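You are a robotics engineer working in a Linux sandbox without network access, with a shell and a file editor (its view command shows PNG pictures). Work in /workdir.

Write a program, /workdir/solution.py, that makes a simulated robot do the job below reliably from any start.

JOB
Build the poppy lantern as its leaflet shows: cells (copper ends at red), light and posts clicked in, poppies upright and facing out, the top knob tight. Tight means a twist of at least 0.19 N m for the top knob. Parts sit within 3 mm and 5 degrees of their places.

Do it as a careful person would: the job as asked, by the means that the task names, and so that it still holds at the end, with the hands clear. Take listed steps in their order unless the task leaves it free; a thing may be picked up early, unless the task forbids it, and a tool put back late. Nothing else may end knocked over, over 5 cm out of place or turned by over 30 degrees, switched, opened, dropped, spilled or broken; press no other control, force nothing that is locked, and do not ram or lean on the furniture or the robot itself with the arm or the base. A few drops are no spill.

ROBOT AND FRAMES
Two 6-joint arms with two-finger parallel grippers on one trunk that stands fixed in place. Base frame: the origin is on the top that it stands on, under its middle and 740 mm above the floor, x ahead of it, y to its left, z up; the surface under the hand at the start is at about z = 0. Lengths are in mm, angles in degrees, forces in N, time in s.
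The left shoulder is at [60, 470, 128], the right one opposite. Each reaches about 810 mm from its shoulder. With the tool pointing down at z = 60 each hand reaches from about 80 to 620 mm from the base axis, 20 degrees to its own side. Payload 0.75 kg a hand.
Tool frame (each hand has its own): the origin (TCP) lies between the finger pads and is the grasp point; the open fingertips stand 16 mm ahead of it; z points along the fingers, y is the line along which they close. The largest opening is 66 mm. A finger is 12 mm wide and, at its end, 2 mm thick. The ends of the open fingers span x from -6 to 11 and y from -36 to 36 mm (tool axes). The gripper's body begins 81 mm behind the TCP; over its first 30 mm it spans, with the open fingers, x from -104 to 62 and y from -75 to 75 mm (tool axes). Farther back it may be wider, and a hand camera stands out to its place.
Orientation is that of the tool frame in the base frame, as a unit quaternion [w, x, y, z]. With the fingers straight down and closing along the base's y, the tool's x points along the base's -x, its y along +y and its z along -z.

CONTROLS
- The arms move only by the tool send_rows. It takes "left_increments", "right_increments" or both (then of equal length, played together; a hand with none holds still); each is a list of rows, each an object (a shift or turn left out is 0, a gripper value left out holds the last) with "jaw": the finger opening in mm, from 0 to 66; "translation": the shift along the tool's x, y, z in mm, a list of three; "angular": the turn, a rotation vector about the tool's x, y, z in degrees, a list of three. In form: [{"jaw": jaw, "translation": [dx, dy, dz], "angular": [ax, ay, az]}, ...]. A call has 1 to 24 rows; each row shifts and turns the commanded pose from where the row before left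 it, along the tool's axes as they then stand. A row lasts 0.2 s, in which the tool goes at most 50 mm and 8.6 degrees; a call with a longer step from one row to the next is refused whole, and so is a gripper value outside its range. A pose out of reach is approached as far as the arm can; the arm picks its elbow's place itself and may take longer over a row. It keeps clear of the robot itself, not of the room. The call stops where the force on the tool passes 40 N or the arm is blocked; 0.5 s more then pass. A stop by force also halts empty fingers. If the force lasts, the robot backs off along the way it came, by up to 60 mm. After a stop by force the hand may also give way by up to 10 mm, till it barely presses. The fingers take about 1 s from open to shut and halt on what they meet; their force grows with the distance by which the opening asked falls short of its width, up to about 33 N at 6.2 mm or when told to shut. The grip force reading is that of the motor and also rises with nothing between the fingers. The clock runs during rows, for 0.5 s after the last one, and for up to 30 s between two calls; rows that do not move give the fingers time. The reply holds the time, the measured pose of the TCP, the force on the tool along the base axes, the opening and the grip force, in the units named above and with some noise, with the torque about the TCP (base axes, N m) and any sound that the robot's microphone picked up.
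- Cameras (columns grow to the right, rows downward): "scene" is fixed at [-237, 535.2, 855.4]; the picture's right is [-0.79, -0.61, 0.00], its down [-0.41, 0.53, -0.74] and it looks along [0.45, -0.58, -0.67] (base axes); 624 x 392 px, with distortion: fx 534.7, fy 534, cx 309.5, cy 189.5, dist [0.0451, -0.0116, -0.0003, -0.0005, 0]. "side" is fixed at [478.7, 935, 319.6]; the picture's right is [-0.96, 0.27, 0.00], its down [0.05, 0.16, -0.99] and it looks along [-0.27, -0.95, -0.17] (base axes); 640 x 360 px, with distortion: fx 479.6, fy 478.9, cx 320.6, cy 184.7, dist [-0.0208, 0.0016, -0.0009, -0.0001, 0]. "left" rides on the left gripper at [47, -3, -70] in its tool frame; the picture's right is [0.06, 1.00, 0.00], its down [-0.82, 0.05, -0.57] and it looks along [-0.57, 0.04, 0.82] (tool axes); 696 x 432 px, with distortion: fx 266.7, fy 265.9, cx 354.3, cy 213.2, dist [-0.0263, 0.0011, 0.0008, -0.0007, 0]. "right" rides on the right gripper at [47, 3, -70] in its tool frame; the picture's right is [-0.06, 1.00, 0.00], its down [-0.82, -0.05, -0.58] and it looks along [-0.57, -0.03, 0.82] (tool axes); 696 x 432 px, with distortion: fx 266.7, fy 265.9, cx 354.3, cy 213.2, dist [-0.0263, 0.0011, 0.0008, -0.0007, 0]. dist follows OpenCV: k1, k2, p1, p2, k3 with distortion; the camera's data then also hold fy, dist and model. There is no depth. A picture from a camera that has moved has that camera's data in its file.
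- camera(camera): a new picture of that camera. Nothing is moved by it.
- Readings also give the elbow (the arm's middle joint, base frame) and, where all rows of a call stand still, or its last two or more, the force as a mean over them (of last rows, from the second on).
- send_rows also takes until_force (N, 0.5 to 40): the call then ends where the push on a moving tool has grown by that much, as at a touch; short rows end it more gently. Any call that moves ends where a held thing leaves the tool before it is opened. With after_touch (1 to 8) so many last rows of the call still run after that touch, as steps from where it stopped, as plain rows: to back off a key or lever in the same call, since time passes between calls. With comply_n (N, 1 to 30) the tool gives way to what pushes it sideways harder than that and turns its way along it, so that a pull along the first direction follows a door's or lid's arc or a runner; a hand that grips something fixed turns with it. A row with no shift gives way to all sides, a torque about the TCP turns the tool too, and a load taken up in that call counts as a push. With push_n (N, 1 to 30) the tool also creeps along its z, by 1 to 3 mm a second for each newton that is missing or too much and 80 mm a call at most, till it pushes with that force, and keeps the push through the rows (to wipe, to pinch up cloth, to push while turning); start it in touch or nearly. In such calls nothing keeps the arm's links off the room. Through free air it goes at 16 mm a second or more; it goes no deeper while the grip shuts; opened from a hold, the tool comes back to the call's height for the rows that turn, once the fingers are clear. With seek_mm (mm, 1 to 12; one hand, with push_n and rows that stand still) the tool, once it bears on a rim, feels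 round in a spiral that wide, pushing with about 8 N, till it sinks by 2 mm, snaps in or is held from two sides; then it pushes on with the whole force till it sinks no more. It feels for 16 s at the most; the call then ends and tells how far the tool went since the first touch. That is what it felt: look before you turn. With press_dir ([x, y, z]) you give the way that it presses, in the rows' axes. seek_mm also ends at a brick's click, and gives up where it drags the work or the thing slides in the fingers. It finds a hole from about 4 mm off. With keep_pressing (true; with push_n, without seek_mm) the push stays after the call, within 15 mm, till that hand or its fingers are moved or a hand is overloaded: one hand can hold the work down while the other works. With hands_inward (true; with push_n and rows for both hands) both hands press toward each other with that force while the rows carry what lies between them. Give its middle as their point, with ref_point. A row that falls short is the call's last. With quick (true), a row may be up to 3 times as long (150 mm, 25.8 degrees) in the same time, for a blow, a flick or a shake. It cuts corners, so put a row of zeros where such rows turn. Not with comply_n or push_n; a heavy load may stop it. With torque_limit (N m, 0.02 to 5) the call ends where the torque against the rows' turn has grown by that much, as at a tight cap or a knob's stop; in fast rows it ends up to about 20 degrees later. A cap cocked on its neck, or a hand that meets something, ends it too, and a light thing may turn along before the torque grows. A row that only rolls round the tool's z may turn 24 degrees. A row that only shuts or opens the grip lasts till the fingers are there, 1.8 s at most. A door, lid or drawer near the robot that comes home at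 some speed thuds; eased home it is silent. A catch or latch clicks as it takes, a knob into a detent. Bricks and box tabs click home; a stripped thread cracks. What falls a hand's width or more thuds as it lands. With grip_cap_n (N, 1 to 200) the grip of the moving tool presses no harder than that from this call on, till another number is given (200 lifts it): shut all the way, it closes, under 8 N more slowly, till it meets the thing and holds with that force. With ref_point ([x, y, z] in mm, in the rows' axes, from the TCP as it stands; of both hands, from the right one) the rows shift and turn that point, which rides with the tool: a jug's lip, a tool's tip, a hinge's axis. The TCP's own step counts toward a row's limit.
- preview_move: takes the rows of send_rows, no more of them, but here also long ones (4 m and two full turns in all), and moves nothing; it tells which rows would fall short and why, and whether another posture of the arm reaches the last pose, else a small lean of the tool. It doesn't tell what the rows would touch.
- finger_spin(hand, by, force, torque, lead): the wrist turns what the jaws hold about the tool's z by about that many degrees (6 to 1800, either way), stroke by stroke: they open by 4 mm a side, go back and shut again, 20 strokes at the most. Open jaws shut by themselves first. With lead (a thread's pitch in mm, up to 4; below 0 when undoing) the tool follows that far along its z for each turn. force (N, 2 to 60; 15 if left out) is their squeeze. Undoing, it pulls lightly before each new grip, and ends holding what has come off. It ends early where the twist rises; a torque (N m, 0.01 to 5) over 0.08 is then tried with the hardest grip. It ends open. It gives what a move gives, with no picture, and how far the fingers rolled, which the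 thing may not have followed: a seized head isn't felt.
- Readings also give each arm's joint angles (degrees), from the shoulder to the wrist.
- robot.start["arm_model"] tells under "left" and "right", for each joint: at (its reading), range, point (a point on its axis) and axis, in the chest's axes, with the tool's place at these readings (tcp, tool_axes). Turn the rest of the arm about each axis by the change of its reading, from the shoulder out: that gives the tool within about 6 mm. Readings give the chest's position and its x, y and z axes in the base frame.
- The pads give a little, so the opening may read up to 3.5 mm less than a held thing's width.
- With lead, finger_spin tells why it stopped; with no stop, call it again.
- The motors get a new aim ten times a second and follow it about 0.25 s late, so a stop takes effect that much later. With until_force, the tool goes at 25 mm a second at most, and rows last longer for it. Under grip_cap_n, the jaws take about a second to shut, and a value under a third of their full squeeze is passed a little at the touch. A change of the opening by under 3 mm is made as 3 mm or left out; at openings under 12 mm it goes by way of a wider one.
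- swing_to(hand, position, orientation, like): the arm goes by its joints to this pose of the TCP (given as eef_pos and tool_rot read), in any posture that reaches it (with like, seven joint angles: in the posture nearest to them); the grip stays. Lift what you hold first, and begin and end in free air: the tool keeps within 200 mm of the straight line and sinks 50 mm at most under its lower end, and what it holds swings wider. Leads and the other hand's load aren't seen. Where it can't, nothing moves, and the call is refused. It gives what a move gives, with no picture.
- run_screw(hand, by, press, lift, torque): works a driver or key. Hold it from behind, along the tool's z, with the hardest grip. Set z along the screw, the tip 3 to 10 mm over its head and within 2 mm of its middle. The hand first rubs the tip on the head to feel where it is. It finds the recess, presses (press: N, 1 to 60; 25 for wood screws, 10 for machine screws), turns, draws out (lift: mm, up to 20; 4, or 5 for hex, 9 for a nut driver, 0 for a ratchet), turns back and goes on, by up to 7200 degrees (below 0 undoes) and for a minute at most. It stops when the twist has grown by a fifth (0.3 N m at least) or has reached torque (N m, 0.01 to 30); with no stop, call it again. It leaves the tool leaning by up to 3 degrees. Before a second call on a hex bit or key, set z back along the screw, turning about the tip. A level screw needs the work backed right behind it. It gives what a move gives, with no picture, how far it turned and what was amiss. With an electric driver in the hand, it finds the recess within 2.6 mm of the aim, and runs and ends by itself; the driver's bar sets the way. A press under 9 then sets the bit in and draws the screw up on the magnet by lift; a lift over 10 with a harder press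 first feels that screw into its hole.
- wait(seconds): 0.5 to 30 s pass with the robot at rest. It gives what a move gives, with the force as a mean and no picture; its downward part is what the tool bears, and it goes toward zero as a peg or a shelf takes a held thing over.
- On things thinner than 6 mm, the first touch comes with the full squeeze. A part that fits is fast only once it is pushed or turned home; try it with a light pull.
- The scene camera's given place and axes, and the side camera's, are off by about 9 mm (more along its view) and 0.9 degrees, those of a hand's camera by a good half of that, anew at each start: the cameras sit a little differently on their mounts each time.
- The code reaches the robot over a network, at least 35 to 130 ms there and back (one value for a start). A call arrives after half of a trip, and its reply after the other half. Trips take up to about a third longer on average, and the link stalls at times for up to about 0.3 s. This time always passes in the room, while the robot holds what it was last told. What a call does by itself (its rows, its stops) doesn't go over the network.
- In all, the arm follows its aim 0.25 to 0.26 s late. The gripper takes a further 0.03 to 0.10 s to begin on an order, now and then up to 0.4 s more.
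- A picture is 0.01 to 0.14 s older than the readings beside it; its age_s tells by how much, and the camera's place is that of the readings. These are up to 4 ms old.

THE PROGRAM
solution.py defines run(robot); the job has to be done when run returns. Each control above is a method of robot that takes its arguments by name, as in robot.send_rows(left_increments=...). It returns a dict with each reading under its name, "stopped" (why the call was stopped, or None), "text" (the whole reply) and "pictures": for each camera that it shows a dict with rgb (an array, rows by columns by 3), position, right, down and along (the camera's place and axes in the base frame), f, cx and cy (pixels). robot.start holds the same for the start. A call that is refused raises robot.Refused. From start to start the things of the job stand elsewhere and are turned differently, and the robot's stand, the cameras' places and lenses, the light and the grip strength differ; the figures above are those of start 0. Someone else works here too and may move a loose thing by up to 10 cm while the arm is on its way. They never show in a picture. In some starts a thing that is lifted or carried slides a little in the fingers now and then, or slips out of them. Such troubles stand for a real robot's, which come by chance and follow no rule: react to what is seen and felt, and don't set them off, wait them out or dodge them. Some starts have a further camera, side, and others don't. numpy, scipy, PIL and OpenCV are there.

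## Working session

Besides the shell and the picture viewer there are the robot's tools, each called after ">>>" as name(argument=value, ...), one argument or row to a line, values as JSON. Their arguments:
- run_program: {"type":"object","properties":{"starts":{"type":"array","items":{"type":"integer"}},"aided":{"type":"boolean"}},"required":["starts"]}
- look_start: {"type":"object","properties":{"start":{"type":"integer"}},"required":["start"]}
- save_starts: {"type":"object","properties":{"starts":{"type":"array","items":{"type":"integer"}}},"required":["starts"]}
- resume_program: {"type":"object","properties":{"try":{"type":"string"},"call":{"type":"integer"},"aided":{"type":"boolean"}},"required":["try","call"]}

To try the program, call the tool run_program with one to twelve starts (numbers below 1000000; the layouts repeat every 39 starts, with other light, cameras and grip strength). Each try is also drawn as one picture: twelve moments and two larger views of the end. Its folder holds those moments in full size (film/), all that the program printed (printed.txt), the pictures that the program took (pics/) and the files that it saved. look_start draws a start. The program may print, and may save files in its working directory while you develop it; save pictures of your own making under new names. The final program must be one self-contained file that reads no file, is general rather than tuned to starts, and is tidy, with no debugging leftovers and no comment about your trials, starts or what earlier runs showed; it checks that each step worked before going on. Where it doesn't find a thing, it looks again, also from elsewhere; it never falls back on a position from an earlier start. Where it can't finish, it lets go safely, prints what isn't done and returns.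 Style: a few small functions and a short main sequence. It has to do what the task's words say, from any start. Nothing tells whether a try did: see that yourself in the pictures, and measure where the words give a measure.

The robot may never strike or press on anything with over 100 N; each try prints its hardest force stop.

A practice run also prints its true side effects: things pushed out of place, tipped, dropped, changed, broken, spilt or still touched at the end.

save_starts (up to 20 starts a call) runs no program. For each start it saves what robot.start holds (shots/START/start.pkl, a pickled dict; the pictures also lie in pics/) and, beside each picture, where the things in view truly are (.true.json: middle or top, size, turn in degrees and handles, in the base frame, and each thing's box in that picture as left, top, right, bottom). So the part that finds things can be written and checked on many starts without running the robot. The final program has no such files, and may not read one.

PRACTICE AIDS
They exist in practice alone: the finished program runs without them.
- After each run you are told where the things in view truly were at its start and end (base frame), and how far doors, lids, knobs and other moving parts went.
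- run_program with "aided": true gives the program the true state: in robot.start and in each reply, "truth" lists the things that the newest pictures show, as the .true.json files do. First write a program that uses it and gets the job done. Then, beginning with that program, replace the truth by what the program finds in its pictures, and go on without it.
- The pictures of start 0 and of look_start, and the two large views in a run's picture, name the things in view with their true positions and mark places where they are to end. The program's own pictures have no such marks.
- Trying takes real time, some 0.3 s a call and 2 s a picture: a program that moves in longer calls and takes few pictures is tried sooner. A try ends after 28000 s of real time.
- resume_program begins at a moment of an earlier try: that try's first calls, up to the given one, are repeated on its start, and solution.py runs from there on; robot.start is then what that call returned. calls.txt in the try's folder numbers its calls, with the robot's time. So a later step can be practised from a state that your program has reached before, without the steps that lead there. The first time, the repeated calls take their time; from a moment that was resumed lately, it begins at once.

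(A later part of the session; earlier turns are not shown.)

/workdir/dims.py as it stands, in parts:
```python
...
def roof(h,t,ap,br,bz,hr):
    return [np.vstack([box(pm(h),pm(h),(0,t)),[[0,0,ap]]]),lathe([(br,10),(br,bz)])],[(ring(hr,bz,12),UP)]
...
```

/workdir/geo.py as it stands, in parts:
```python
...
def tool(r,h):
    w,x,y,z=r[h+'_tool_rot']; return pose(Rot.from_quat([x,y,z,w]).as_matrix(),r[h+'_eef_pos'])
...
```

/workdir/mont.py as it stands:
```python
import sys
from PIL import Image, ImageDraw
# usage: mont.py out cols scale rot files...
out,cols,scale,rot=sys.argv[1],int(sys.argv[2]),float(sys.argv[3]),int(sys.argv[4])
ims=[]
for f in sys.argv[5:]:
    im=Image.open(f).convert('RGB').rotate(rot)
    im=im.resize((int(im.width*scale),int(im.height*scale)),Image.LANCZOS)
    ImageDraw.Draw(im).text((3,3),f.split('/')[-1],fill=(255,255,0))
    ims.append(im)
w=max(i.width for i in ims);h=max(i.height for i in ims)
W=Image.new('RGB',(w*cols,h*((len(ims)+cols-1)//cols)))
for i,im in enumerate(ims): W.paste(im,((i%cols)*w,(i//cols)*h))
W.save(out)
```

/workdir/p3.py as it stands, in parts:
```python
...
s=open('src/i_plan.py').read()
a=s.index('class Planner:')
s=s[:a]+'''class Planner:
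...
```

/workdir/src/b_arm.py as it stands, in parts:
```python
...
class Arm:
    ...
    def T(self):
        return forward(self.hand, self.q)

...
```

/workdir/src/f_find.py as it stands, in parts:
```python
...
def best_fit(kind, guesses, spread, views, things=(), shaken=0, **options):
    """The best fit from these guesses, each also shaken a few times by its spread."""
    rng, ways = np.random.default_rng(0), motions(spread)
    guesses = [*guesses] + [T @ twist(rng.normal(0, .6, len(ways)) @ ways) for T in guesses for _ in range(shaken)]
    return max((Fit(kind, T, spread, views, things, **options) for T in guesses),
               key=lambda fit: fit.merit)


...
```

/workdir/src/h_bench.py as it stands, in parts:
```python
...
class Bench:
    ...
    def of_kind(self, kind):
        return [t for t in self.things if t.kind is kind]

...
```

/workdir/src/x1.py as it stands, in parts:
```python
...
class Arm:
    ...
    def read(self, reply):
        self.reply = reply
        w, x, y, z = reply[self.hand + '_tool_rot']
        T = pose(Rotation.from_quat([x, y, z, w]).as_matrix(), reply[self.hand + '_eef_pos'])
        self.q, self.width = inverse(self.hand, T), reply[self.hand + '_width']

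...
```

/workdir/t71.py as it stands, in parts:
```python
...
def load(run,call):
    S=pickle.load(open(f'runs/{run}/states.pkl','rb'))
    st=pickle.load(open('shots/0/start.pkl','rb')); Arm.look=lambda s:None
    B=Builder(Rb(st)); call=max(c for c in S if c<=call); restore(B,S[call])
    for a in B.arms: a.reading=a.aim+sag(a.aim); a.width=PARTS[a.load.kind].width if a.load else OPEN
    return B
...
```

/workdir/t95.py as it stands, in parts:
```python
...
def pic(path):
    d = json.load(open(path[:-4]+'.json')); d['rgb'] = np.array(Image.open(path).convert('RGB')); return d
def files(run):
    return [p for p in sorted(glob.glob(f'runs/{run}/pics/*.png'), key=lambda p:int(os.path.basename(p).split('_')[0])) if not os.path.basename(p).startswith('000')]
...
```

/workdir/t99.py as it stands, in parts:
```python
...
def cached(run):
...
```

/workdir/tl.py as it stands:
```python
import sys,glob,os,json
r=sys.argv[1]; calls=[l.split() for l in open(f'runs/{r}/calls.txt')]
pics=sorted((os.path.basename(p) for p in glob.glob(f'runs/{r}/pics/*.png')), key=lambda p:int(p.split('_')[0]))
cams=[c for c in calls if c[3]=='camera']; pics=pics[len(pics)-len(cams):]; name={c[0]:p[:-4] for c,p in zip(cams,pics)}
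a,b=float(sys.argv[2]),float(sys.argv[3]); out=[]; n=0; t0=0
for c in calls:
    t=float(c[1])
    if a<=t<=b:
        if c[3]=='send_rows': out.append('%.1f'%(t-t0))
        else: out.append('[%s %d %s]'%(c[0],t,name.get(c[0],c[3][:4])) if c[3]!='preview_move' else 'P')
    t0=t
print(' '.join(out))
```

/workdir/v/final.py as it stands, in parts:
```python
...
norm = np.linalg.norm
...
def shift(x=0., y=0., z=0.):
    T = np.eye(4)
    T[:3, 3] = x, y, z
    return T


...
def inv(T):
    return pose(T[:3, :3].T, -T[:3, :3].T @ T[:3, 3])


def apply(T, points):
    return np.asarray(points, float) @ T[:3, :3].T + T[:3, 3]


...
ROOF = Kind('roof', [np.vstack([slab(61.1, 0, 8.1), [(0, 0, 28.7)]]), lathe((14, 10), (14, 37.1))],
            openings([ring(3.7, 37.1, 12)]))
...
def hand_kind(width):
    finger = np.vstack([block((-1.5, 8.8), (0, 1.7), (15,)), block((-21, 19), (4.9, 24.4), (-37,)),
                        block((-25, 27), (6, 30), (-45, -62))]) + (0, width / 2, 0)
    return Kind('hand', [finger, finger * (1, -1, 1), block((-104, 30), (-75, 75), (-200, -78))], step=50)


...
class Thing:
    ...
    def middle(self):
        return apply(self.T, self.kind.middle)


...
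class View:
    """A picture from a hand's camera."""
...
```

View /workdir/v/m.png

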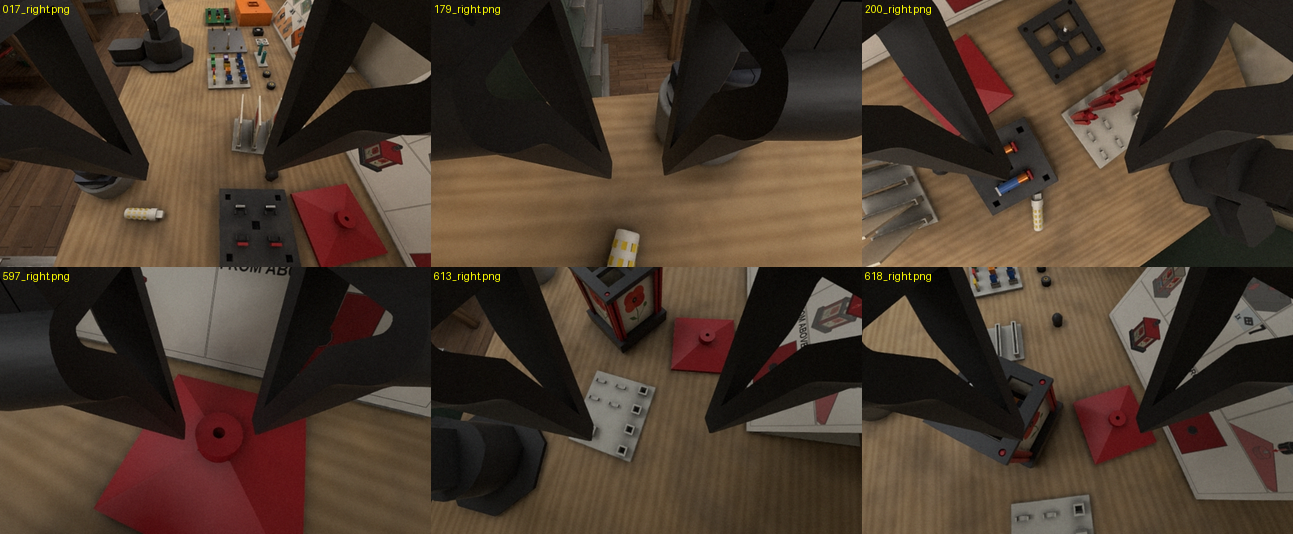

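```bash
cd /workdir; cat > t104.py <<'E'
from t99 import *
for run in sys.argv[1:]:
    B, views, some = cached(run); roof, = B.of_kind(ROOF); F = files(run); arms = {a.hand: a for a in B.arms}
    out, state = [], 0
    for p in F[len(F)//2:]:
        d = json.load(open(p[:-4] + '.json')); pos = np.array(d['position'])
        if not out and norm(pos - roof.middle) > 175: continue
        arm = arms[p.split('_')[-1][:-4]]; arm.width = 39; v = View(arm, pic(p)); tip = apply(v.tool, (3.6, 0, 15))
        if norm((tip - roof.middle)[:2]) > 25:
            if out: break
            continue
        lean = np.degrees(np.arccos(-v.tool[2, 2]))
        if len(out) < 2:
            f = best_fit(ROOF, [roof.T], (4, 4, 2, 1, 1, 3), [v], shaken=8); roof.T = f.T
        else:
            v.fingers = hand_kind(26)
            f = best_fit(ROOF, [shift(*tip - roof.T[:3, 3] + (x, y, -z)) @ roof.T for z in (22, 27, 32, 37) for x, y in ((0,0),(5,0),(-5,0),(0,5),(0,-5))], (3, 3, 3, 3, 3, 2), [v], shaken=1, slack=.1)
        loc = apply(inv(f.T), tip); ex = f.T[:3, :3].T @ v.tool[:3, 0]; ex[2] = 0; ex /= norm(ex)
        out.append('%s(%.2f) along %.1f z %.1f tilt %.1f' % (os.path.basename(p)[:3], f.score, loc @ ex, loc[2], np.degrees(np.arccos(f.T[2, 2]))))
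        if len(out) == 3: break
    print(run[9:], arm.hand[0], 'lean %.0f' % (lean * np.sign(v.tool[2, 0])) if out else '', roof.middle[:2].round(), ' | '.join(out[1:]), flush=True)
E
export OMP_NUM_THREADS=1 OPENBLAS_NUM_THREADS=1
timeout 570 python t104.py 057_start243 057_start235 058_start255 057_start23{4,6,7,8,9} 057_start24{0,1,2} 058_start24{4,5,6} > v/a.txt 2>&1 & timeout 570 python t104.py $(cd runs; ls -d 056_* 054_start2{17,19,20,21,22,24,25}) > v/b.txt 2>&1; wait; cat v/a.txt v/b.txt
```

```text
243 r lean 1 [ 447. -112.] 742(0.71) along 0.4 z 40.6 tilt 0.0 | 746(0.42) along 0.2 z 36.6 tilt 1.2
235 r lean 1 [ 401. -212.] 573(0.76) along -0.2 z 42.8 tilt 0.1 | 577(0.75) along 0.4 z 26.8 tilt 0.4
255 r lean 0 [ 450. -186.] 597(0.75) along -0.7 z 42.4 tilt 0.2
234 r lean 1 [ 397. -108.] 674(0.76) along 1.0 z 43.0 tilt 0.2 | 678(0.77) along -0.0 z 26.9 tilt 0.8
236 r lean 1 [ 445. -103.] 653(0.74) along -0.5 z 43.2 tilt 0.2 | 657(0.75) along 0.6 z 27.5 tilt 0.5
237 r lean 1 [ 345. -133.] 581(0.74) along 1.0 z 42.0 tilt 0.4 | 585(0.75) along 0.6 z 27.1 tilt 0.7
238 r lean 1 [ 445. -138.] 593(0.76) along 0.7 z 44.0 tilt 0.2 | 598(0.75) along 0.5 z 27.4 tilt 1.1
239 r lean 2 [392. -16.] 636(0.76) along 0.7 z 43.5 tilt 0.4 | 641(0.76) along 0.9 z 24.8 tilt 1.5
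240 r lean 1 [349. -40.] 665(0.75) along 0.5 z 43.3 tilt 0.2 | 669(0.77) along -0.4 z 26.3 tilt 0.9
241 r lean 1 [ 444. -109.] 596(0.70) along 1.0 z 43.5 tilt 0.2 | 600(0.73) along 0.3 z 27.0 tilt 0.5
242 r lean 1 [ 382. -151.] 708(0.75) along 0.2 z 42.9 tilt 0.4 | 712(0.73) along 0.1 z 26.8 tilt 1.0
244 r lean 1 [413. -29.] 815(0.75) along 0.3 z 42.4 tilt 0.3 | 819(0.73) along 1.1 z 26.3 tilt 0.8
245 r lean 1 [ 388. -133.] 684(0.71) along 1.1 z 42.4 tilt 0.3 | 688(0.73) along 0.5 z 25.8 tilt 1.1
246 r lean 1 [ 435. -107.] 608(0.74) along 0.1 z 42.6 tilt 0.3 | 612(0.77) along -0.2 z 27.8 tilt 0.9
217 r lean 1 [ 437. -157.] 584(0.72) along 0.9 z 42.5 tilt 0.4 | 588(0.74) along -0.3 z 26.7 tilt 0.7
219 r lean 1 [443. -59.] 747(0.71) along 0.6 z 43.4 tilt 0.2 | 751(0.75) along 0.2 z 26.7 tilt 1.0
220 r lean 1 [351. -64.] 639(0.75) along 0.1 z 44.4 tilt 0.1 | 643(0.75) along -0.7 z 27.5 tilt 1.0
221 r lean -14 [436.  -9.] 642(0.75) along -1.0 z 43.1 tilt 0.1 | 646(0.78) along -1.5 z 28.0 tilt 1.4
222 r lean 1 [ 447. -150.] 631(0.26) along -1.8 z 43.8 tilt 0.8
224 r lean 1 [ 447. -111.] 631(0.75) along 1.2 z 42.6 tilt 0.3 | 635(0.73) along 0.5 z 26.4 tilt 0.9
225 r lean 1 [432. -86.] 616(0.76) along -0.1 z 43.7 tilt 0.4 | 620(0.75) along -0.1 z 28.1 tilt 0.7
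226 r lean 1 [ 423. -127.] 628(0.75) along 0.1 z 42.4 tilt 0.2 | 632(0.75) along -0.6 z 26.8 tilt 0.5
227 r lean 1 [426. -66.] 668(0.74) along 0.2 z 44.1 tilt 0.2 | 672(0.75) along 0.7 z 28.3 tilt 0.7
228 r lean 1 [ 446. -118.] 586(0.73) along 0.3 z 43.3 tilt 0.3 | 590(0.67) along 0.3 z 28.6 tilt 1.2
229 r lean 1 [393. -61.] 663(0.75) along 0.3 z 42.2 tilt 0.5 | 667(0.76) along 0.9 z 26.9 tilt 1.0
230 r lean 1 [ 426. -131.] 691(0.75) along 1.0 z 41.2 tilt 0.3 | 695(0.74) along 0.0 z 27.3 tilt 0.8
231 r lean 1 [445. -85.] 
232 r lean 1 [ 404. -111.] 674(0.69) along 0.4 z 42.5 tilt 0.2 | 678(0.72) along 0.4 z 26.7 tilt 0.8
233 r lean 1 [ 392. -223.] 581(0.76) along 0.9 z 42.8 tilt 0.3 | 585(0.74) along 0.5 z 27.0 tilt 0.8
```

```bash
cd /workdir; cmp solution.py final_v5.py && echo same; sed -n 1,22p solution.py; grep -n "#" solution.py | grep -v -- "------" | cut -c1-150; grep -n -E "open\(|pickle|truth|/workdir|print\(" solution.py
```

```text
same
"""Builds the poppy lantern: cells, light stick, posts, panes, top frame, roof and knob.

Lengths are in mm, angles in degrees, poses are 4x4 matrices in the base frame.
"""
import copy
import functools
import itertools

import cv2
import numpy as np
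from scipy import ndimage
from scipy.optimize import least_squares
from scipy.spatial import ConvexHull
from scipy.spatial.distance import cdist
from scipy.spatial.transform import Rotation

norm = np.linalg.norm


class Trouble(Exception):
    """A step did not work."""

120:PLAY = np.array([.3, 1.3, .8, .6, .7, .5])     # a free joint rests at most this far from its aim
121:LAG = np.array([.15, .8, .25, .15, -.05, .2])  # how far it trails at the end of a run-up
123:FRICTION = np.array([0, 1.3, .5, 0, .4, 0])    # how much more it trails once it has turned back
1274:RELEASES = (0, 0), (4, 0), (10, 0), (4, 25), (4, -25), (20, 0), (4, 50), (4, -50)  # drop and tilt, the gentlest first
1442:TIGHT = .36  # the wrist's reading, friction included, at which the knob's twist is well over 0.19 N m
1444:FAST = *CLICKING, KNOB  # these hold fast once they are in
1602:        shows = seat.carrier and thing.kind not in (FRAME, ROOF)  # these two hide what is under them
1655:        # The load hides the carrier from its own hand's camera; only the other one shows both.
1709:        grip = inv(arm.T) @ thing.T  # with the arm's present error in it
1728:        thing.hops, thing.front = thing.hops + 1, 0 if thing.kind is STICK else thing.front  # the stick may roll
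1820:                print(f'Setback: {trouble}.')
1845:        print(f'Giving up: {trouble}.')
1851:        print(f'The hands may not be clear: {trouble}.')
1854:    print('Not done: ' + ', '.join(undone) + '.' if undone else 'Done: the lantern is built.')
```

>>> run_program(
  starts=[256,257,258,259,260,261,262,263,264,265,266,267],
)

```text
start 256: the program ran to its end; ended at 1430 s after 794 calls; force stops 0; side effects: none; picture: runs/059_start256/film.png
truly, at the start (base frame, mm): lantern base middle [262.0, -126.0, 21.0], turned 80.0 degrees; poppy pane middle [154.0, 36.0, 52.0], turned -79.0 degrees; poppy pane middle [189.0, 43.0, 52.0], turned -79.0 degrees; poppy pane middle [229.0, 50.0, 52.0], turned -79.0 degrees; poppy pane middle [265.0, 57.0, 52.0], turned -79.0 degrees; top frame middle [451.0, -316.0, 24.0], turned -94.0 degrees; lantern roof middle [435.0, -159.0, 19.0], turned 87.0 degrees; lantern cell middle [180.0, -268.0, 7.0], turned 1.0 degrees; lantern cell middle [302.0, -316.0, 17.0], turned -98.0 degrees; light stick middle [294.0, -368.0, 16.0], turned 136.0 degrees; grooved post middle [352.0, -299.0, 65.0], turned -98.0 degrees; grooved post middle [347.0, -338.0, 65.0], turned -98.0 degrees; grooved post middle [342.0, -376.0, 65.0], turned -98.0 degrees; grooved post middle [337.0, -415.0, 65.0], turned -98.0 degrees; top knob middle [472.0, 39.0, 15.0], turned -78.0 degrees; spacer sleeve middle [410.0, 406.0, 26.0], turned 90.0 degrees
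truly, at the end (base frame, mm): lantern base middle [261.0, -128.0, 21.0], turned 81.0 degrees; poppy pane middle [253.0, -173.0, 74.0], turned -9.0 degrees; poppy pane middle [215.0, -121.0, 74.0], turned -99.0 degrees; poppy pane middle [268.0, -83.0, 74.0], turned 171.0 degrees; poppy pane middle [306.0, -136.0, 74.0], turned 81.0 degrees; top frame middle [260.0, -128.0, 146.0], turned -100.0 degrees; lantern roof middle [260.0, -128.0, 145.0], turned 79.0 degrees; lantern cell middle [235.0, -124.0, 37.0], turned 80.0 degrees; lantern cell middle [286.0, -133.0, 37.0], turned 80.0 degrees; light stick middle [261.0, -128.0, 52.0], turned -10.0 degrees; grooved post middle [299.0, -181.0, 73.0], turned -9.0 degrees; grooved post middle [313.0, -90.0, 73.0], turned -9.0 degrees; grooved post middle [208.0, -166.0, 73.0], turned -9.0 degrees; grooved post middle [223.0, -76.0, 73.0], turned -100.0 degrees; top knob middle [260.0, -128.0, 178.0], turned -73.0 degrees; motor driver middle [326.0, 365.0, 22.0], turned -90.0 degrees
Done: the lantern is built.

start 257: the program ran to its end; ended at 1468 s after 789 calls; force stops 0; side effects: none; picture: runs/059_start257/film.png
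truly, at the start (base frame, mm): lantern base middle [308.0, -170.0, 21.0], turned 91.0 degrees; poppy pane middle [237.0, 8.0, 52.0], turned -88.0 degrees; poppy pane middle [273.0, 10.0, 52.0], turned -88.0 degrees; poppy pane middle [314.0, 12.0, 52.0], turned -88.0 degrees; poppy pane middle [350.0, 13.0, 52.0], turned -88.0 degrees; top frame middle [450.0, -370.0, 24.0], turned -90.0 degrees; lantern roof middle [445.0, -215.0, 19.0], turned -90.0 degrees; lantern cell middle [151.0, -321.0, 7.0], turned 119.0 degrees; lantern cell middle [280.0, -370.0, 17.0], turned -79.0 degrees; light stick middle [169.0, -224.0, 10.0], turned -125.0 degrees; grooved post middle [322.0, -338.0, 65.0], turned -79.0 degrees; grooved post middle [330.0, -376.0, 65.0], turned -79.0 degrees; grooved post middle [337.0, -415.0, 65.0], turned -79.0 degrees; grooved post middle [345.0, -453.0, 65.0], turned -79.0 degrees; top knob middle [441.0, -110.0, 15.0], turned 15.0 degrees; fan guard middle [440.0, 450.0, 5.0], turned -90.0 degrees
truly, at the end (base frame, mm): lantern base middle [308.0, -170.0, 21.0], turned 90.0 degrees; poppy pane middle [263.0, -170.0, 74.0], turned -90.0 degrees; poppy pane middle [308.0, -124.0, 74.0], turned -180.0 degrees; poppy pane middle [354.0, -170.0, 74.0], turned 90.0 degrees; poppy pane middle [309.0, -216.0, 74.0], turned 0.0 degrees; top frame middle [308.0, -170.0, 146.0], turned -90.0 degrees; lantern roof middle [308.0, -169.0, 145.0], turned -91.0 degrees; lantern cell middle [282.0, -171.0, 37.0], turned 90.0 degrees; lantern cell middle [334.0, -170.0, 38.0], turned 91.0 degrees; light stick middle [308.0, -170.0, 52.0], turned -1.0 degrees; grooved post middle [354.0, -216.0, 73.0], turned -89.0 degrees; grooved post middle [354.0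, -124.0, 73.0], turned 0.0 degrees; grooved post middle [262.0, -125.0, 73.0], turned 0.0 degrees; grooved post middle [262.0, -217.0, 73.0], turned 0.0 degrees; top knob middle [308.0, -170.0, 178.0], turned 26.0 degrees; parts stand middle [283.0, -405.0, 10.0], turned -78.0 degrees
Done: the lantern is built.

start 258: the program ran to its end; ended at 1764 s after 869 calls; force stops 0; side effects: none; picture: runs/059_start258/film.png
truly, at the start (base frame, mm): lantern base middle [292.0, -24.0, 21.0], turned -94.0 degrees; poppy pane middle [158.0, 131.0, 52.0], turned -84.0 degrees; poppy pane middle [194.0, 135.0, 52.0], turned -84.0 degrees; poppy pane middle [234.0, 139.0, 52.0], turned -84.0 degrees; poppy pane middle [270.0, 143.0, 52.0], turned -84.0 degrees; top frame middle [411.0, -261.0, 24.0], turned -92.0 degrees; lantern roof middle [441.0, -60.0, 19.0], turned -93.0 degrees; lantern cell middle [138.0, -115.0, 7.0], turned -170.0 degrees; lantern cell middle [255.0, -181.0, 17.0], turned -95.0 degrees; light stick middle [159.0, 8.0, 10.0], turned -74.0 degrees; grooved post middle [305.0, -162.0, 65.0], turned -95.0 degrees; grooved post middle [301.0, -201.0, 65.0], turned -95.0 degrees; grooved post middle [297.0, -240.0, 65.0], turned -95.0 degrees; grooved post middle [294.0, -279.0, 65.0], turned -95.0 degrees; top knob middle [404.0, 79.0, 15.0], turned -175.0 degrees; panel rack middle [214.0, 137.0, 10.0], turned -84.0 degrees
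truly, at the end (base frame, mm): lantern base middle [292.0, -23.0, 21.0], turned -96.0 degrees; poppy pane middle [288.0, -68.0, 74.0], turned -6.0 degrees; poppy pane middle [247.0, -18.0, 74.0], turned -95.0 degrees; poppy pane middle [339.0, -27.0, 74.0], turned 85.0 degrees; poppy pane middle [297.0, 24.0, 74.0], turned 174.0 degrees; top frame middle [292.0, -22.0, 146.0], turned -96.0 degrees; lantern roof middle [292.0, -21.0, 145.0], turned -96.0 degrees; lantern cell middle [318.0, -25.0, 37.0], turned -96.0 degrees; lantern cell middle [266.0, -20.0, 37.0], turned -95.0 degrees; light stick middle [292.0, -23.0, 52.0], turned 176.0 degrees; grooved post middle [343.0, 19.0, 73.0], turned -96.0 degrees; grooved post middle [334.0, -73.0, 73.0], turned -95.0 degrees; grooved post middle [242.0, -64.0, 73.0], turned -96.0 degrees; grooved post middle [251.0, 28.0, 73.0], turned -95.0 degrees; top knob middle [292.0, -22.0, 178.0], turned 161.0 degrees; motor driver middle [326.0, 385.0, 22.0], turned -90.0 degrees
Done: the lantern is built.

start 259: the program ran to its end; ended at 1740 s after 930 calls; force stops 0; side effects: none; picture: runs/059_start259/film.png
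truly, at the start (base frame, mm): lantern base middle [185.0, -42.0, 21.0], turned 91.0 degrees; poppy pane middle [172.0, 157.0, 52.0], turned -123.0 degrees; poppy pane middle [202.0, 137.0, 52.0], turned -123.0 degrees; poppy pane middle [236.0, 115.0, 52.0], turned -123.0 degrees; poppy pane middle [267.0, 95.0, 52.0], turned -123.0 degrees; top frame middle [401.0, -238.0, 24.0], turned -92.0 degrees; lantern roof middle [350.0, -65.0, 19.0], turned -90.0 degrees; lantern cell middle [133.0, -186.0, 7.0], turned -68.0 degrees; lantern cell middle [258.0, -194.0, 17.0], turned -94.0 degrees; light stick middle [234.0, -309.0, 14.0], turned -128.0 degrees; grooved post middle [307.0, -174.0, 65.0], turned -94.0 degrees; grooved post middle [304.0, -213.0, 65.0], turned -94.0 degrees; grooved post middle [302.0, -251.0, 65.0], turned -94.0 degrees; grooved post middle [299.0, -290.0, 65.0], turned -94.0 degrees; top knob middle [350.0, 52.0, 15.0], turned -63.0 degrees; panel rack middle [219.0, 126.0, 10.0], turned -123.0 degrees
truly, at the end (base frame, mm): lantern base middle [178.0, -59.0, 21.0], turned 95.0 degrees; poppy pane middle [174.0, -13.0, 74.0], turned -175.0 degrees; poppy pane middle [224.0, -55.0, 74.0], turned 95.0 degrees; poppy pane middle [132.0, -63.0, 74.0], turned -85.0 degrees; poppy pane middle [182.0, -104.0, 74.0], turned 5.0 degrees; top frame middle [177.0, -59.0, 146.0], turned -85.0 degrees; lantern roof middle [177.0, -58.0, 145.0], turned -86.0 degrees; lantern cell middle [152.0, -61.0, 38.0], turned 95.0 degrees; lantern cell middle [204.0, -57.0, 38.0], turned 95.0 degrees; light stick middle [178.0, -59.0, 52.0], turned 3.0 degrees; grooved post middle [228.0, -101.0, 73.0], turned -85.0 degrees; grooved post middle [219.0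, -9.0, 73.0], turned -85.0 degrees; grooved post middle [136.0, -109.0, 73.0], turned -85.0 degrees; grooved post middle [128.0, -17.0, 73.0], turned -85.0 degrees; top knob middle [177.0, -59.0, 178.0], turned -57.0 degrees; motor driver middle [276.0, 385.0, 22.0], turned -90.0 degrees
Done: the lantern is built.

start 260: the program ran to its end; ended at 1774 s after 903 calls; force stops 0; side effects: none; picture: runs/059_start260/film.png
truly, at the start (base frame, mm): lantern base middle [252.0, -85.0, 21.0], turned 180.0 degrees; poppy pane middle [169.0, 121.0, 52.0], turned -111.0 degrees; poppy pane middle [202.0, 108.0, 52.0], turned -111.0 degrees; poppy pane middle [240.0, 94.0, 52.0], turned -111.0 degrees; poppy pane middle [274.0, 81.0, 52.0], turned -111.0 degrees; top frame middle [436.0, -299.0, 24.0], turned -99.0 degrees; lantern roof middle [442.0, -13.0, 19.0], turned -80.0 degrees; lantern cell middle [127.0, -160.0, 7.0], turned 125.0 degrees; lantern cell middle [365.0, -169.0, 7.0], turned 2.0 degrees; light stick middle [197.0, -278.0, 14.0], turned -97.0 degrees; grooved post middle [303.0, -226.0, 65.0], turned -77.0 degrees; grooved post middle [312.0, -264.0, 65.0], turned -77.0 degrees; grooved post middle [321.0, -302.0, 65.0], turned -77.0 degrees; grooved post middle [330.0, -340.0, 65.0], turned -77.0 degrees; top knob middle [416.0, 163.0, 15.0], turned -51.0 degrees; spacer sleeve middle [410.0, 456.0, 26.0], turned 90.0 degrees
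truly, at the end (base frame, mm): lantern base middle [252.0, -85.0, 21.0], turned 179.0 degrees; poppy pane middle [298.0, -86.0, 74.0], turned 89.0 degrees; poppy pane middle [206.0, -84.0, 74.0], turned -91.0 degrees; poppy pane middle [251.0, -131.0, 74.0], turned -2.0 degrees; poppy pane middle [253.0, -39.0, 74.0], turned 179.0 degrees; top frame middle [252.0, -85.0, 146.0], turned -2.0 degrees; lantern roof middle [253.0, -85.0, 145.0], turned -93.0 degrees; lantern cell middle [252.0, -111.0, 38.0], turned 178.0 degrees; lantern cell middle [253.0, -59.0, 37.0], turned 178.0 degrees; light stick middle [252.0, -85.0, 52.0], turned 178.0 degrees; grooved post middle [300.0, -40.0, 73.0], turned -1.0 degrees; grooved post middle [297.0, -132.0, 73.0], turned -91.0 degrees; grooved post middle [205.0, -130.0, 73.0], turned -1.0 degrees; grooved post middle [208.0, -38.0, 73.0], turned -92.0 degrees; top knob middle [252.0, -85.0, 178.0], turned 118.0 degrees; motor driver middle [326.0, 415.0, 22.0], turned -90.0 degrees
Setback: the top frame is not where it was.
Setback: the right arm was halted (stopped in row 6 (right hand): the held thing left the tool; the commanded pose is now the measured one).
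Done: the lantern is built.

start 261: the program ran to its end; ended at 1717 s after 890 calls; force stops 0; side effects: none; picture: runs/059_start261/film.png
truly, at the start (base frame, mm): lantern base middle [298.0, -69.0, 21.0], turned -87.0 degrees; poppy pane middle [205.0, 87.0, 52.0], turned -79.0 degrees; poppy pane middle [240.0, 93.0, 52.0], turned -79.0 degrees; poppy pane middle [280.0, 101.0, 52.0], turned -79.0 degrees; poppy pane middle [316.0, 108.0, 52.0], turned -79.0 degrees; top frame middle [490.0, -398.0, 24.0], turned -8.0 degrees; lantern roof middle [452.0, -141.0, 19.0], turned -91.0 degrees; lantern cell middle [78.0, -147.0, 7.0], turned -8.0 degrees; lantern cell middle [305.0, -188.0, 11.0], turned 109.0 degrees; light stick middle [123.0, -228.0, 10.0], turned 112.0 degrees; grooved post middle [339.0, -217.0, 65.0], turned -88.0 degrees; grooved post middle [341.0, -256.0, 65.0], turned -88.0 degrees; grooved post middle [343.0, -295.0, 65.0], turned -88.0 degrees; grooved post middle [344.0, -334.0, 65.0], turned -88.0 degrees; top knob middle [488.0, 89.0, 15.0], turned -167.0 degrees; panel rack middle [260.0, 97.0, 10.0], turned -79.0 degrees
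truly, at the end (base frame, mm): lantern base middle [298.0, -68.0, 21.0], turned -87.0 degrees; poppy pane middle [296.0, -22.0, 74.0], turned -177.0 degrees; poppy pane middle [301.0, -113.0, 74.0], turned 3.0 degrees; poppy pane middle [343.0, -65.0, 74.0], turned 93.0 degrees; poppy pane middle [252.0, -70.0, 74.0], turned -87.0 degrees; top frame middle [297.0, -67.0, 146.0], turned 93.0 degrees; lantern roof middle [297.0, -67.0, 145.0], turned -88.0 degrees; lantern cell middle [272.0, -69.0, 37.0], turned -87.0 degrees; lantern cell middle [324.0, -66.0, 38.0], turned -87.0 degrees; light stick middle [298.0, -68.0, 52.0], turned -174.0 degrees; grooved post middle [341.0, -19.0, 73.0], turned 3.0 degrees; grooved post middle [346.0, -111.0, 73.0], turned 4.0 degrees; grooved post middle [254.0, -116.0, 73.0], turned -87.0 degrees; grooved post middle [249.0, -24.0, 73.0], turned -87.0 degrees; top knob middle [297.0, -67.0, 178.0], turned 126.0 degrees; motor driver middle [326.0, 335.0, 22.0], turned -90.0 degrees
Setback: the right arm was halted (stopped in row 8 (right hand): the held thing left the tool; the commanded pose is now the measured one).
Setback: the knob is not where it was.
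Done: the lantern is built.

start 262: the program ran to its end; ended at 1530 s after 798 calls; force stops 0; side effects: none; picture: runs/059_start262/film.png
truly, at the start (base frame, mm): lantern base middle [179.0, -71.0, 21.0], turned -7.0 degrees; poppy pane middle [196.0, 99.0, 52.0], turned -80.0 degrees; poppy pane middle [232.0, 105.0, 52.0], turned -80.0 degrees; poppy pane middle [272.0, 112.0, 52.0], turned -80.0 degrees; poppy pane middle [307.0, 118.0, 52.0], turned -80.0 degrees; top frame middle [428.0, -249.0, 24.0], turned -87.0 degrees; lantern roof middle [360.0, -95.0, 19.0], turned -102.0 degrees; lantern cell middle [156.0, -188.0, 7.0], turned 149.0 degrees; lantern cell middle [271.0, -246.0, 17.0], turned -87.0 degrees; light stick middle [424.0, -380.0, 10.0], turned -123.0 degrees; grooved post middle [318.0, -220.0, 65.0], turned -87.0 degrees; grooved post middle [320.0, -259.0, 65.0], turned -87.0 degrees; grooved post middle [322.0, -298.0, 65.0], turned -87.0 degrees; grooved post middle [324.0, -337.0, 65.0], turned -87.0 degrees; top knob middle [458.0, 29.0, 15.0], turned 142.0 degrees; panel rack middle [252.0, 108.0, 10.0], turned -80.0 degrees
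truly, at the end (base frame, mm): lantern base middle [178.0, -71.0, 21.0], turned -7.0 degrees; poppy pane middle [173.0, -116.0, 74.0], turned -7.0 degrees; poppy pane middle [224.0, -76.0, 74.0], turned 83.0 degrees; poppy pane middle [133.0, -66.0, 74.0], turned -97.0 degrees; poppy pane middle [184.0, -25.0, 74.0], turned 173.0 degrees; top frame middle [178.0, -71.0, 146.0], turned -7.0 degrees; lantern roof middle [178.0, -71.0, 145.0], turned -98.0 degrees; lantern cell middle [181.0, -45.0, 37.0], turned -7.0 degrees; lantern cell middle [175.0, -97.0, 38.0], turned -6.0 degrees; light stick middle [178.0, -71.0, 52.0], turned -7.0 degrees; grooved post middle [219.0, -122.0, 73.0], turned -6.0 degrees; grooved post middle [229.0, -31.0, 73.0], turned -96.0 degrees; grooved post middle [127.0, -111.0, 73.0], turned -97.0 degrees; grooved post middle [138.0, -20.0, 73.0], turned -96.0 degrees; top knob middle [178.0, -71.0, 178.0], turned 115.0 degrees; motor driver middle [326.0, 335.0, 22.0], turned -90.0 degrees
Done: the lantern is built.

start 263: the program ran to its end; ended at 1620 s after 831 calls; force stops 0; side effects: none; picture: runs/059_start263/film.png
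truly, at the start (base frame, mm): lantern base middle [301.0, -76.0, 21.0], turned 0.0 degrees; poppy pane middle [196.0, 118.0, 52.0], turned -92.0 degrees; poppy pane middle [232.0, 117.0, 52.0], turned -92.0 degrees; poppy pane middle [273.0, 116.0, 52.0], turned -92.0 degrees; poppy pane middle [309.0, 115.0, 52.0], turned -92.0 degrees; top frame middle [450.0, -270.0, 24.0], turned -90.0 degrees; lantern roof middle [452.0, -113.0, 19.0], turned -89.0 degrees; lantern cell middle [108.0, -221.0, 7.0], turned -23.0 degrees; lantern cell middle [294.0, -207.0, 12.0], turned 95.0 degrees; light stick middle [96.0, -80.0, 10.0], turned -159.0 degrees; grooved post middle [334.0, -226.0, 65.0], turned -81.0 degrees; grooved post middle [340.0, -265.0, 65.0], turned -81.0 degrees; grooved post middle [346.0, -303.0, 65.0], turned -81.0 degrees; grooved post middle [353.0, -342.0, 65.0], turned -81.0 degrees; top knob middle [427.0, 34.0, 15.0], turned -164.0 degrees; panel rack middle [253.0, 117.0, 10.0], turned -92.0 degrees
truly, at the end (base frame, mm): lantern base middle [302.0, -76.0, 21.0], turned -1.0 degrees; poppy pane middle [302.0, -29.0, 74.0], turned 179.0 degrees; poppy pane middle [256.0, -75.0, 74.0], turned -91.0 degrees; poppy pane middle [348.0, -76.0, 74.0], turned 89.0 degrees; poppy pane middle [300.0, -122.0, 74.0], turned -1.0 degrees; top frame middle [301.0, -75.0, 146.0], turned -92.0 degrees; lantern roof middle [302.0, -76.0, 145.0], turned -92.0 degrees; lantern cell middle [301.0, -102.0, 37.0], turned -1.0 degrees; lantern cell middle [302.0, -50.0, 38.0], turned -2.0 degrees; light stick middle [302.0, -76.0, 52.0], turned 0.0 degrees; grooved post middle [348.0, -30.0, 73.0], turned -1.0 degrees; grooved post middle [347.0, -122.0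, 73.0], turned -91.0 degrees; grooved post middle [255.0, -121.0, 73.0], turned -92.0 degrees; grooved post middle [256.0, -29.0, 73.0], turned -2.0 degrees; top knob middle [301.0, -75.0, 178.0], turned 155.0 degrees; motor driver middle [326.0, 375.0, 22.0], turned -90.0 degrees
Done: the lantern is built.

start 264: the program ran to its end; ended at 1724 s after 906 calls; force stops 0; side effects: none; picture: runs/059_start264/film.png
truly, at the start (base frame, mm): lantern base middle [284.0, -83.0, 21.0], turned -88.0 degrees; poppy pane middle [165.0, 50.0, 52.0], turned -62.0 degrees; poppy pane middle [197.0, 67.0, 52.0], turned -62.0 degrees; poppy pane middle [233.0, 86.0, 52.0], turned -62.0 degrees; poppy pane middle [265.0, 103.0, 52.0], turned -62.0 degrees; top frame middle [422.0, -247.0, 24.0], turned 87.0 degrees; lantern roof middle [433.0, -91.0, 19.0], turned -96.0 degrees; lantern cell middle [135.0, -242.0, 7.0], turned 38.0 degrees; lantern cell middle [252.0, -211.0, 13.0], turned 79.0 degrees; light stick middle [216.0, -356.0, 16.0], turned -90.0 degrees; grooved post middle [295.0, -222.0, 65.0], turned -80.0 degrees; grooved post middle [302.0, -260.0, 65.0], turned -80.0 degrees; grooved post middle [309.0, -299.0, 65.0], turned -80.0 degrees; grooved post middle [316.0, -337.0, 65.0], turned -80.0 degrees; top knob middle [380.0, 16.0, 15.0], turned 50.0 degrees; panel rack middle [215.0, 77.0, 10.0], turned -62.0 degrees
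truly, at the end (base frame, mm): lantern base middle [284.0, -83.0, 21.0], turned -88.0 degrees; poppy pane middle [283.0, -37.0, 74.0], turned -178.0 degrees; poppy pane middle [331.0, -80.0, 74.0], turned 92.0 degrees; poppy pane middle [286.0, -128.0, 74.0], turned 2.0 degrees; poppy pane middle [239.0, -85.0, 74.0], turned -88.0 degrees; top frame middle [284.0, -82.0, 146.0], turned 92.0 degrees; lantern roof middle [283.0, -82.0, 145.0], turned -89.0 degrees; lantern cell middle [258.0, -83.0, 37.0], turned -87.0 degrees; lantern cell middle [310.0, -82.0, 38.0], turned -88.0 degrees; light stick middle [285.0, -82.0, 52.0], turned -178.0 degrees; grooved post middle [332.0, -127.0, 73.0], turned 2.0 degrees; grooved post middle [329.0, -35.0, 73.0], turned -88.0 degrees; grooved post middle [240.0, -130.0, 73.0], turned -88.0 degrees; grooved post middle [237.0, -38.0, 73.0], turned 2.0 degrees; top knob middle [284.0, -82.0, 178.0], turned 30.0 degrees; motor driver middle [326.0, 415.0, 22.0], turned -90.0 degrees
Setback: the right arm was halted (stopped in row 8 (right hand): the held thing left the tool; the commanded pose is now the measured one).
Done: the lantern is built.

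start 265: the program ran to its end; ended at 1617 s after 855 calls; force stops 0; side effects: none; picture: runs/059_start265/film.png
truly, at the start (base frame, mm): lantern base middle [261.0, -60.0, 21.0], turned -92.0 degrees; poppy pane middle [260.0, 101.0, 52.0], turned -74.0 degrees; poppy pane middle [294.0, 111.0, 52.0], turned -74.0 degrees; poppy pane middle [334.0, 123.0, 52.0], turned -74.0 degrees; poppy pane middle [368.0, 132.0, 52.0], turned -74.0 degrees; top frame middle [450.0, -270.0, 24.0], turned -90.0 degrees; lantern roof middle [425.0, -125.0, 19.0], turned -101.0 degrees; lantern cell middle [104.0, -155.0, 7.0], turned 3.0 degrees; lantern cell middle [349.0, -198.0, 7.0], turned -54.0 degrees; light stick middle [210.0, -348.0, 14.0], turned 148.0 degrees; grooved post middle [352.0, -280.0, 65.0], turned -104.0 degrees; grooved post middle [343.0, -318.0, 65.0], turned -104.0 degrees; grooved post middle [333.0, -356.0, 65.0], turned -104.0 degrees; grooved post middle [324.0, -394.0, 65.0], turned -104.0 degrees; top knob middle [409.0, 7.0, 15.0], turned -153.0 degrees; spacer sleeve middle [410.0, 456.0, 26.0], turned 90.0 degrees
truly, at the end (base frame, mm): lantern base middle [261.0, -59.0, 21.0], turned -93.0 degrees; poppy pane middle [259.0, -105.0, 74.0], turned -3.0 degrees; poppy pane middle [215.0, -56.0, 74.0], turned -93.0 degrees; poppy pane middle [307.0, -61.0, 74.0], turned 87.0 degrees; poppy pane middle [264.0, -12.0, 74.0], turned 177.0 degrees; top frame middle [261.0, -58.0, 146.0], turned -93.0 degrees; lantern roof middle [261.0, -58.0, 145.0], turned -94.0 degrees; lantern cell middle [235.0, -57.0, 37.0], turned -92.0 degrees; lantern cell middle [287.0, -60.0, 37.0], turned -93.0 degrees; light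 stick middle [262.0, -58.0, 53.0], turned 177.0 degrees; grooved post middle [310.0, -15.0, 73.0], turned -93.0 degrees; grooved post middle [305.0, -107.0, 73.0], turned -93.0 degrees; grooved post middle [213.0, -102.0, 73.0], turned -93.0 degrees; grooved post middle [218.0, -10.0, 73.0], turned -93.0 degrees; top knob middle [261.0, -58.0, 178.0], turned 72.0 degrees; motor driver middle [326.0, 415.0, 22.0], turned -90.0 degrees
Done: the lantern is built.

start 266: the program ran to its end; ended at 1801 s after 906 calls; force stops 0; side effects: none; picture: runs/059_start266/film.png
truly, at the start (base frame, mm): lantern base middle [255.0, -83.0, 21.0], turned -74.0 degrees; poppy pane middle [219.0, 75.0, 52.0], turned -87.0 degrees; poppy pane middle [255.0, 77.0, 52.0], turned -87.0 degrees; poppy pane middle [295.0, 80.0, 52.0], turned -87.0 degrees; poppy pane middle [331.0, 82.0, 52.0], turned -87.0 degrees; top frame middle [421.0, -322.0, 24.0], turned 161.0 degrees; lantern roof middle [425.0, -65.0, 19.0], turned -85.0 degrees; lantern cell middle [94.0, -145.0, 7.0], turned -138.0 degrees; lantern cell middle [192.0, -239.0, 17.0], turned -89.0 degrees; light stick middle [146.0, -350.0, 16.0], turned -177.0 degrees; grooved post middle [239.0, -215.0, 65.0], turned -89.0 degrees; grooved post middle [240.0, -254.0, 65.0], turned -89.0 degrees; grooved post middle [241.0, -293.0, 65.0], turned -89.0 degrees; grooved post middle [242.0, -332.0, 65.0], turned -89.0 degrees; top knob middle [403.0, 53.0, 15.0], turned 78.0 degrees; spacer sleeve middle [410.0, 456.0, 26.0], turned 90.0 degrees
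truly, at the end (base frame, mm): lantern base middle [255.0, -82.0, 21.0], turned -75.0 degrees; poppy pane middle [242.0, -37.0, 74.0], turned -165.0 degrees; poppy pane middle [298.0, -69.0, 74.0], turned 105.0 degrees; poppy pane middle [267.0, -125.0, 74.0], turned 15.0 degrees; poppy pane middle [211.0, -94.0, 74.0], turned -75.0 degrees; top frame middle [254.0, -81.0, 146.0], turned -165.0 degrees; lantern roof middle [254.0, -81.0, 145.0], turned -75.0 degrees; lantern cell middle [230.0, -89.0, 37.0], turned -75.0 degrees; light stick middle [255.0, -82.0, 52.0], turned 16.0 degrees; grooved post middle [287.0, -25.0, 73.0], turned -75.0 degrees; grooved post middle [223.0, -138.0, 73.0], turned -75.0 degrees; grooved post middle [311.0, -114.0, 73.0], turned -164.0 degrees; grooved post middle [198.0, -50.0, 73.0], turned -75.0 degrees; top knob middle [254.0, -81.0, 178.0], turned 91.0 degrees; motor driver middle [326.0, 415.0, 22.0], turned -90.0 degrees; motor driver middle [326.0, 375.0, 22.0], turned -90.0 degrees
Setback: no grasp takes the light stick on.
Done: the lantern is built.

start 267: the program ran to its end; ended at 1725 s after 852 calls; force stops 0; side effects: none; picture: runs/059_start267/film.png
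truly, at the start (base frame, mm): lantern base middle [285.0, -114.0, 21.0], turned 8.0 degrees; poppy pane middle [277.0, 49.0, 52.0], turned -103.0 degrees; poppy pane middle [312.0, 41.0, 52.0], turned -103.0 degrees; poppy pane middle [352.0, 31.0, 52.0], turned -103.0 degrees; poppy pane middle [387.0, 23.0, 52.0], turned -103.0 degrees; top frame middle [442.0, -289.0, 24.0], turned -92.0 degrees; lantern roof middle [441.0, -115.0, 19.0], turned -90.0 degrees; lantern cell middle [128.0, -188.0, 7.0], turned -118.0 degrees; lantern cell middle [282.0, -240.0, 17.0], turned -90.0 degrees; light stick middle [225.0, -404.0, 10.0], turned 100.0 degrees; grooved post middle [330.0, -216.0, 65.0], turned -90.0 degrees; grooved post middle [330.0, -255.0, 65.0], turned -90.0 degrees; grooved post middle [330.0, -294.0, 65.0], turned -90.0 degrees; grooved post middle [330.0, -333.0, 65.0], turned -90.0 degrees; top knob middle [478.0, 87.0, 15.0], turned 38.0 degrees; spacer sleeve middle [410.0, 456.0, 26.0], turned 90.0 degrees
truly, at the end (base frame, mm): lantern base middle [284.0, -114.0, 21.0], turned 8.0 degrees; poppy pane middle [239.0, -120.0, 74.0], turned -82.0 degrees; poppy pane middle [291.0, -159.0, 74.0], turned 8.0 degrees; poppy pane middle [330.0, -107.0, 74.0], turned 98.0 degrees; poppy pane middle [278.0, -68.0, 74.0], turned -172.0 degrees; top frame middle [284.0, -113.0, 146.0], turned -82.0 degrees; lantern roof middle [285.0, -112.0, 145.0], turned -83.0 degrees; lantern cell middle [281.0, -88.0, 38.0], turned 8.0 degrees; lantern cell middle [288.0, -139.0, 38.0], turned 8.0 degrees; light stick middle [284.0, -114.0, 52.0], turned 8.0 degrees; grooved post middle [323.0, -62.0, 73.0], turned 8.0 degrees; grooved post middle [245.0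, -166.0, 73.0], turned -83.0 degrees; grooved post middle [336.0, -153.0, 73.0], turned -172.0 degrees; grooved post middle [232.0, -75.0, 73.0], turned -82.0 degrees; top knob middle [284.0, -113.0, 178.0], turned -6.0 degrees; motor driver middle [326.0, 415.0, 22.0], turned -90.0 degrees
Done: the lantern is built.
```

```bash
cd /workdir; python - <<'E'
src = open('t103.py').read(); tail = src[src.index('wrap ='):]
import numpy as np
D = {
256: dict(b=(261,-128,81), pane=[(253,-173,-9),(215,-121,-99),(268,-83,171),(306,-136,81)], top=[(260,-128,-100),(260,-128,79)], cell=[(235,-124,80),(286,-133,80)], post=[(299,-181),(313,-90),(208,-166),(223,-76)], knob=(260,-128)),
257: dict(b=(308,-170,90), pane=[(263,-170,-90),(308,-124,-180),(354,-170,90),(309,-216,0)], top=[(308,-170,-90),(308,-169,-91)], cell=[(282,-171,90),(334,-170,91)], post=[(354,-216),(354,-124),(262,-125),(262,-217)], knob=(308,-170)),
258: dict(b=(292,-23,-96), pane=[(288,-68,-6),(247,-18,-95),(339,-27,85),(297,24,174)], top=[(292,-22,-96),(292,-21,-96)], cell=[(318,-25,-96),(266,-20,-95)], post=[(343,19),(334,-73),(242,-64),(251,28)], knob=(292,-22)),
259: dict(b=(178,-59,95), pane=[(174,-13,-175),(224,-55,95),(132,-63,-85),(182,-104,5)], top=[(177,-59,-85),(177,-58,-86)], cell=[(152,-61,95),(204,-57,95)], post=[(228,-101),(219,-9),(136,-109),(128,-17)], knob=(177,-59)),
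260: dict(b=(252,-85,179), pane=[(298,-86,89),(206,-84,-91),(251,-131,-2),(253,-39,179)], top=[(252,-85,-2),(253,-85,-93)], cell=[(252,-111,178),(253,-59,178)], post=[(300,-40),(297,-132),(205,-130),(208,-38)], knob=(252,-85)),
261: dict(b=(298,-68,-87), pane=[(296,-22,-177),(301,-113,3),(343,-65,93),(252,-70,-87)], top=[(297,-67,93),(297,-67,-88)], cell=[(272,-69,-87),(324,-66,-87)], post=[(341,-19),(346,-111),(254,-116),(249,-24)], knob=(297,-67)),
262: dict(b=(178,-71,-7), pane=[(173,-116,-7),(224,-76,83),(133,-66,-97),(184,-25,173)], top=[(178,-71,-7),(178,-71,-98)], cell=[(181,-45,-7),(175,-97,-6)], post=[(219,-122),(229,-31),(127,-111),(138,-20)], knob=(178,-71)),
263: dict(b=(302,-76,-1), pane=[(302,-29,179),(256,-75,-91),(348,-76,89),(300,-122,-1)], top=[(301,-75,-92),(302,-76,-92)], cell=[(301,-102,-1),(302,-50,-2)], post=[(348,-30),(347,-122),(255,-121),(256,-29)], knob=(301,-75)),
264: dict(b=(284,-83,-88), pane=[(283,-37,-178),(331,-80,92),(286,-128,2),(239,-85,-88)], top=[(284,-82,92),(283,-82,-89)], cell=[(258,-83,-87),(310,-82,-88)], post=[(332,-127),(329,-35),(240,-130),(237,-38)], knob=(284,-82)),
265: dict(b=(261,-59,-93), pane=[(259,-105,-3),(215,-56,-93),(307,-61,87),(264,-12,177)], top=[(261,-58,-93),(261,-58,-94)], cell=[(235,-57,-92),(287,-60,-93)], post=[(310,-15),(305,-107),(213,-102),(218,-10)], knob=(261,-58)),
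266: dict(b=(255,-82,-75), pane=[(242,-37,-165),(298,-69,105),(267,-125,15),(211,-94,-75)], top=[(254,-81,-165),(254,-81,-75)], cell=[(230,-89,-75)], post=[(287,-25),(223,-138),(311,-114),(198,-50)], knob=(254,-81)),
267: dict(b=(284,-114,8), pane=[(239,-120,-82),(291,-159,8),(330,-107,98),(278,-68,-172)], top=[(284,-113,-82),(285,-112,-83)], cell=[(281,-88,8),(288,-139,8)], post=[(323,-62),(245,-166),(336,-153),(232,-75)], knob=(284,-113)),
}
exec(tail)
E
for s in 260 261 264; do echo == $s; for t in $(grep wait runs/059_start$s/calls.txt | awk 'NR%2==1{print int($2)}' | head -n -1); do python tl.py 059_start$s $((t-32)) $((t+36)) | tr ' ' '\n' | grep -E "_(left|right)\]|wait" | tr -d ']' | tr '\n' ' '; echo; done; done; python tl.py 059_start266 700 950 | tr ' ' '\n' | grep -E "_(left|right)\]" | tr -d ']' | tr '\n' ' '
```

```text
256 worst 1.2 mm, 2 deg
257 worst 1.0 mm, 1 deg
258 worst 2.0 mm, 1 deg
259 worst 1.4 mm, 1 deg
260 worst 1.2 mm, 2 deg
261 worst 1.4 mm, 1 deg
262 worst 1.0 mm, 1 deg
263 worst 1.4 mm, 1 deg
264 worst 1.7 mm, 1 deg
265 worst 1.2 mm, 1 deg
266 worst 1.8 mm, 0 deg
267 worst 2.2 mm, 1 deg
== 260
568_left 569_right 573_right wait wait 586_right 588_right 591_right 593_right 
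646_left 647_right 653_right 657_right 661_right wait wait 676_right 678_right 680_right 682_right 684_right 686_right 
== 261
586_right 587_left 591_right 595_right wait wait 613_right 615_right 617_right 619_right 621_right 
699_left 700_right 705_left wait wait 718_right 720_right 722_right 724_right 726_right 
== 264
649_right 657_right 661_right wait wait 677_right 679_right 681_right 683_right 
342_right 346_right 351_right 356_left 357_right 373_right 379_right 384_right 388_left 389_right 413_right 417_right 422_right 427_left 428_right 445_right 450_right 455_right 
```

```bash
cd /workdir; R=runs/059_start; python mont.py v/m.png 3 0.62 180 ${R}260/pics/{573_right,661_right,678_right}.png ${R}261/pics/{595_right,617_right,705_left}.png ${R}264/pics/{661_right,679_right}.png ${R}266/pics/357_right.png
```

```text
(no output)
```

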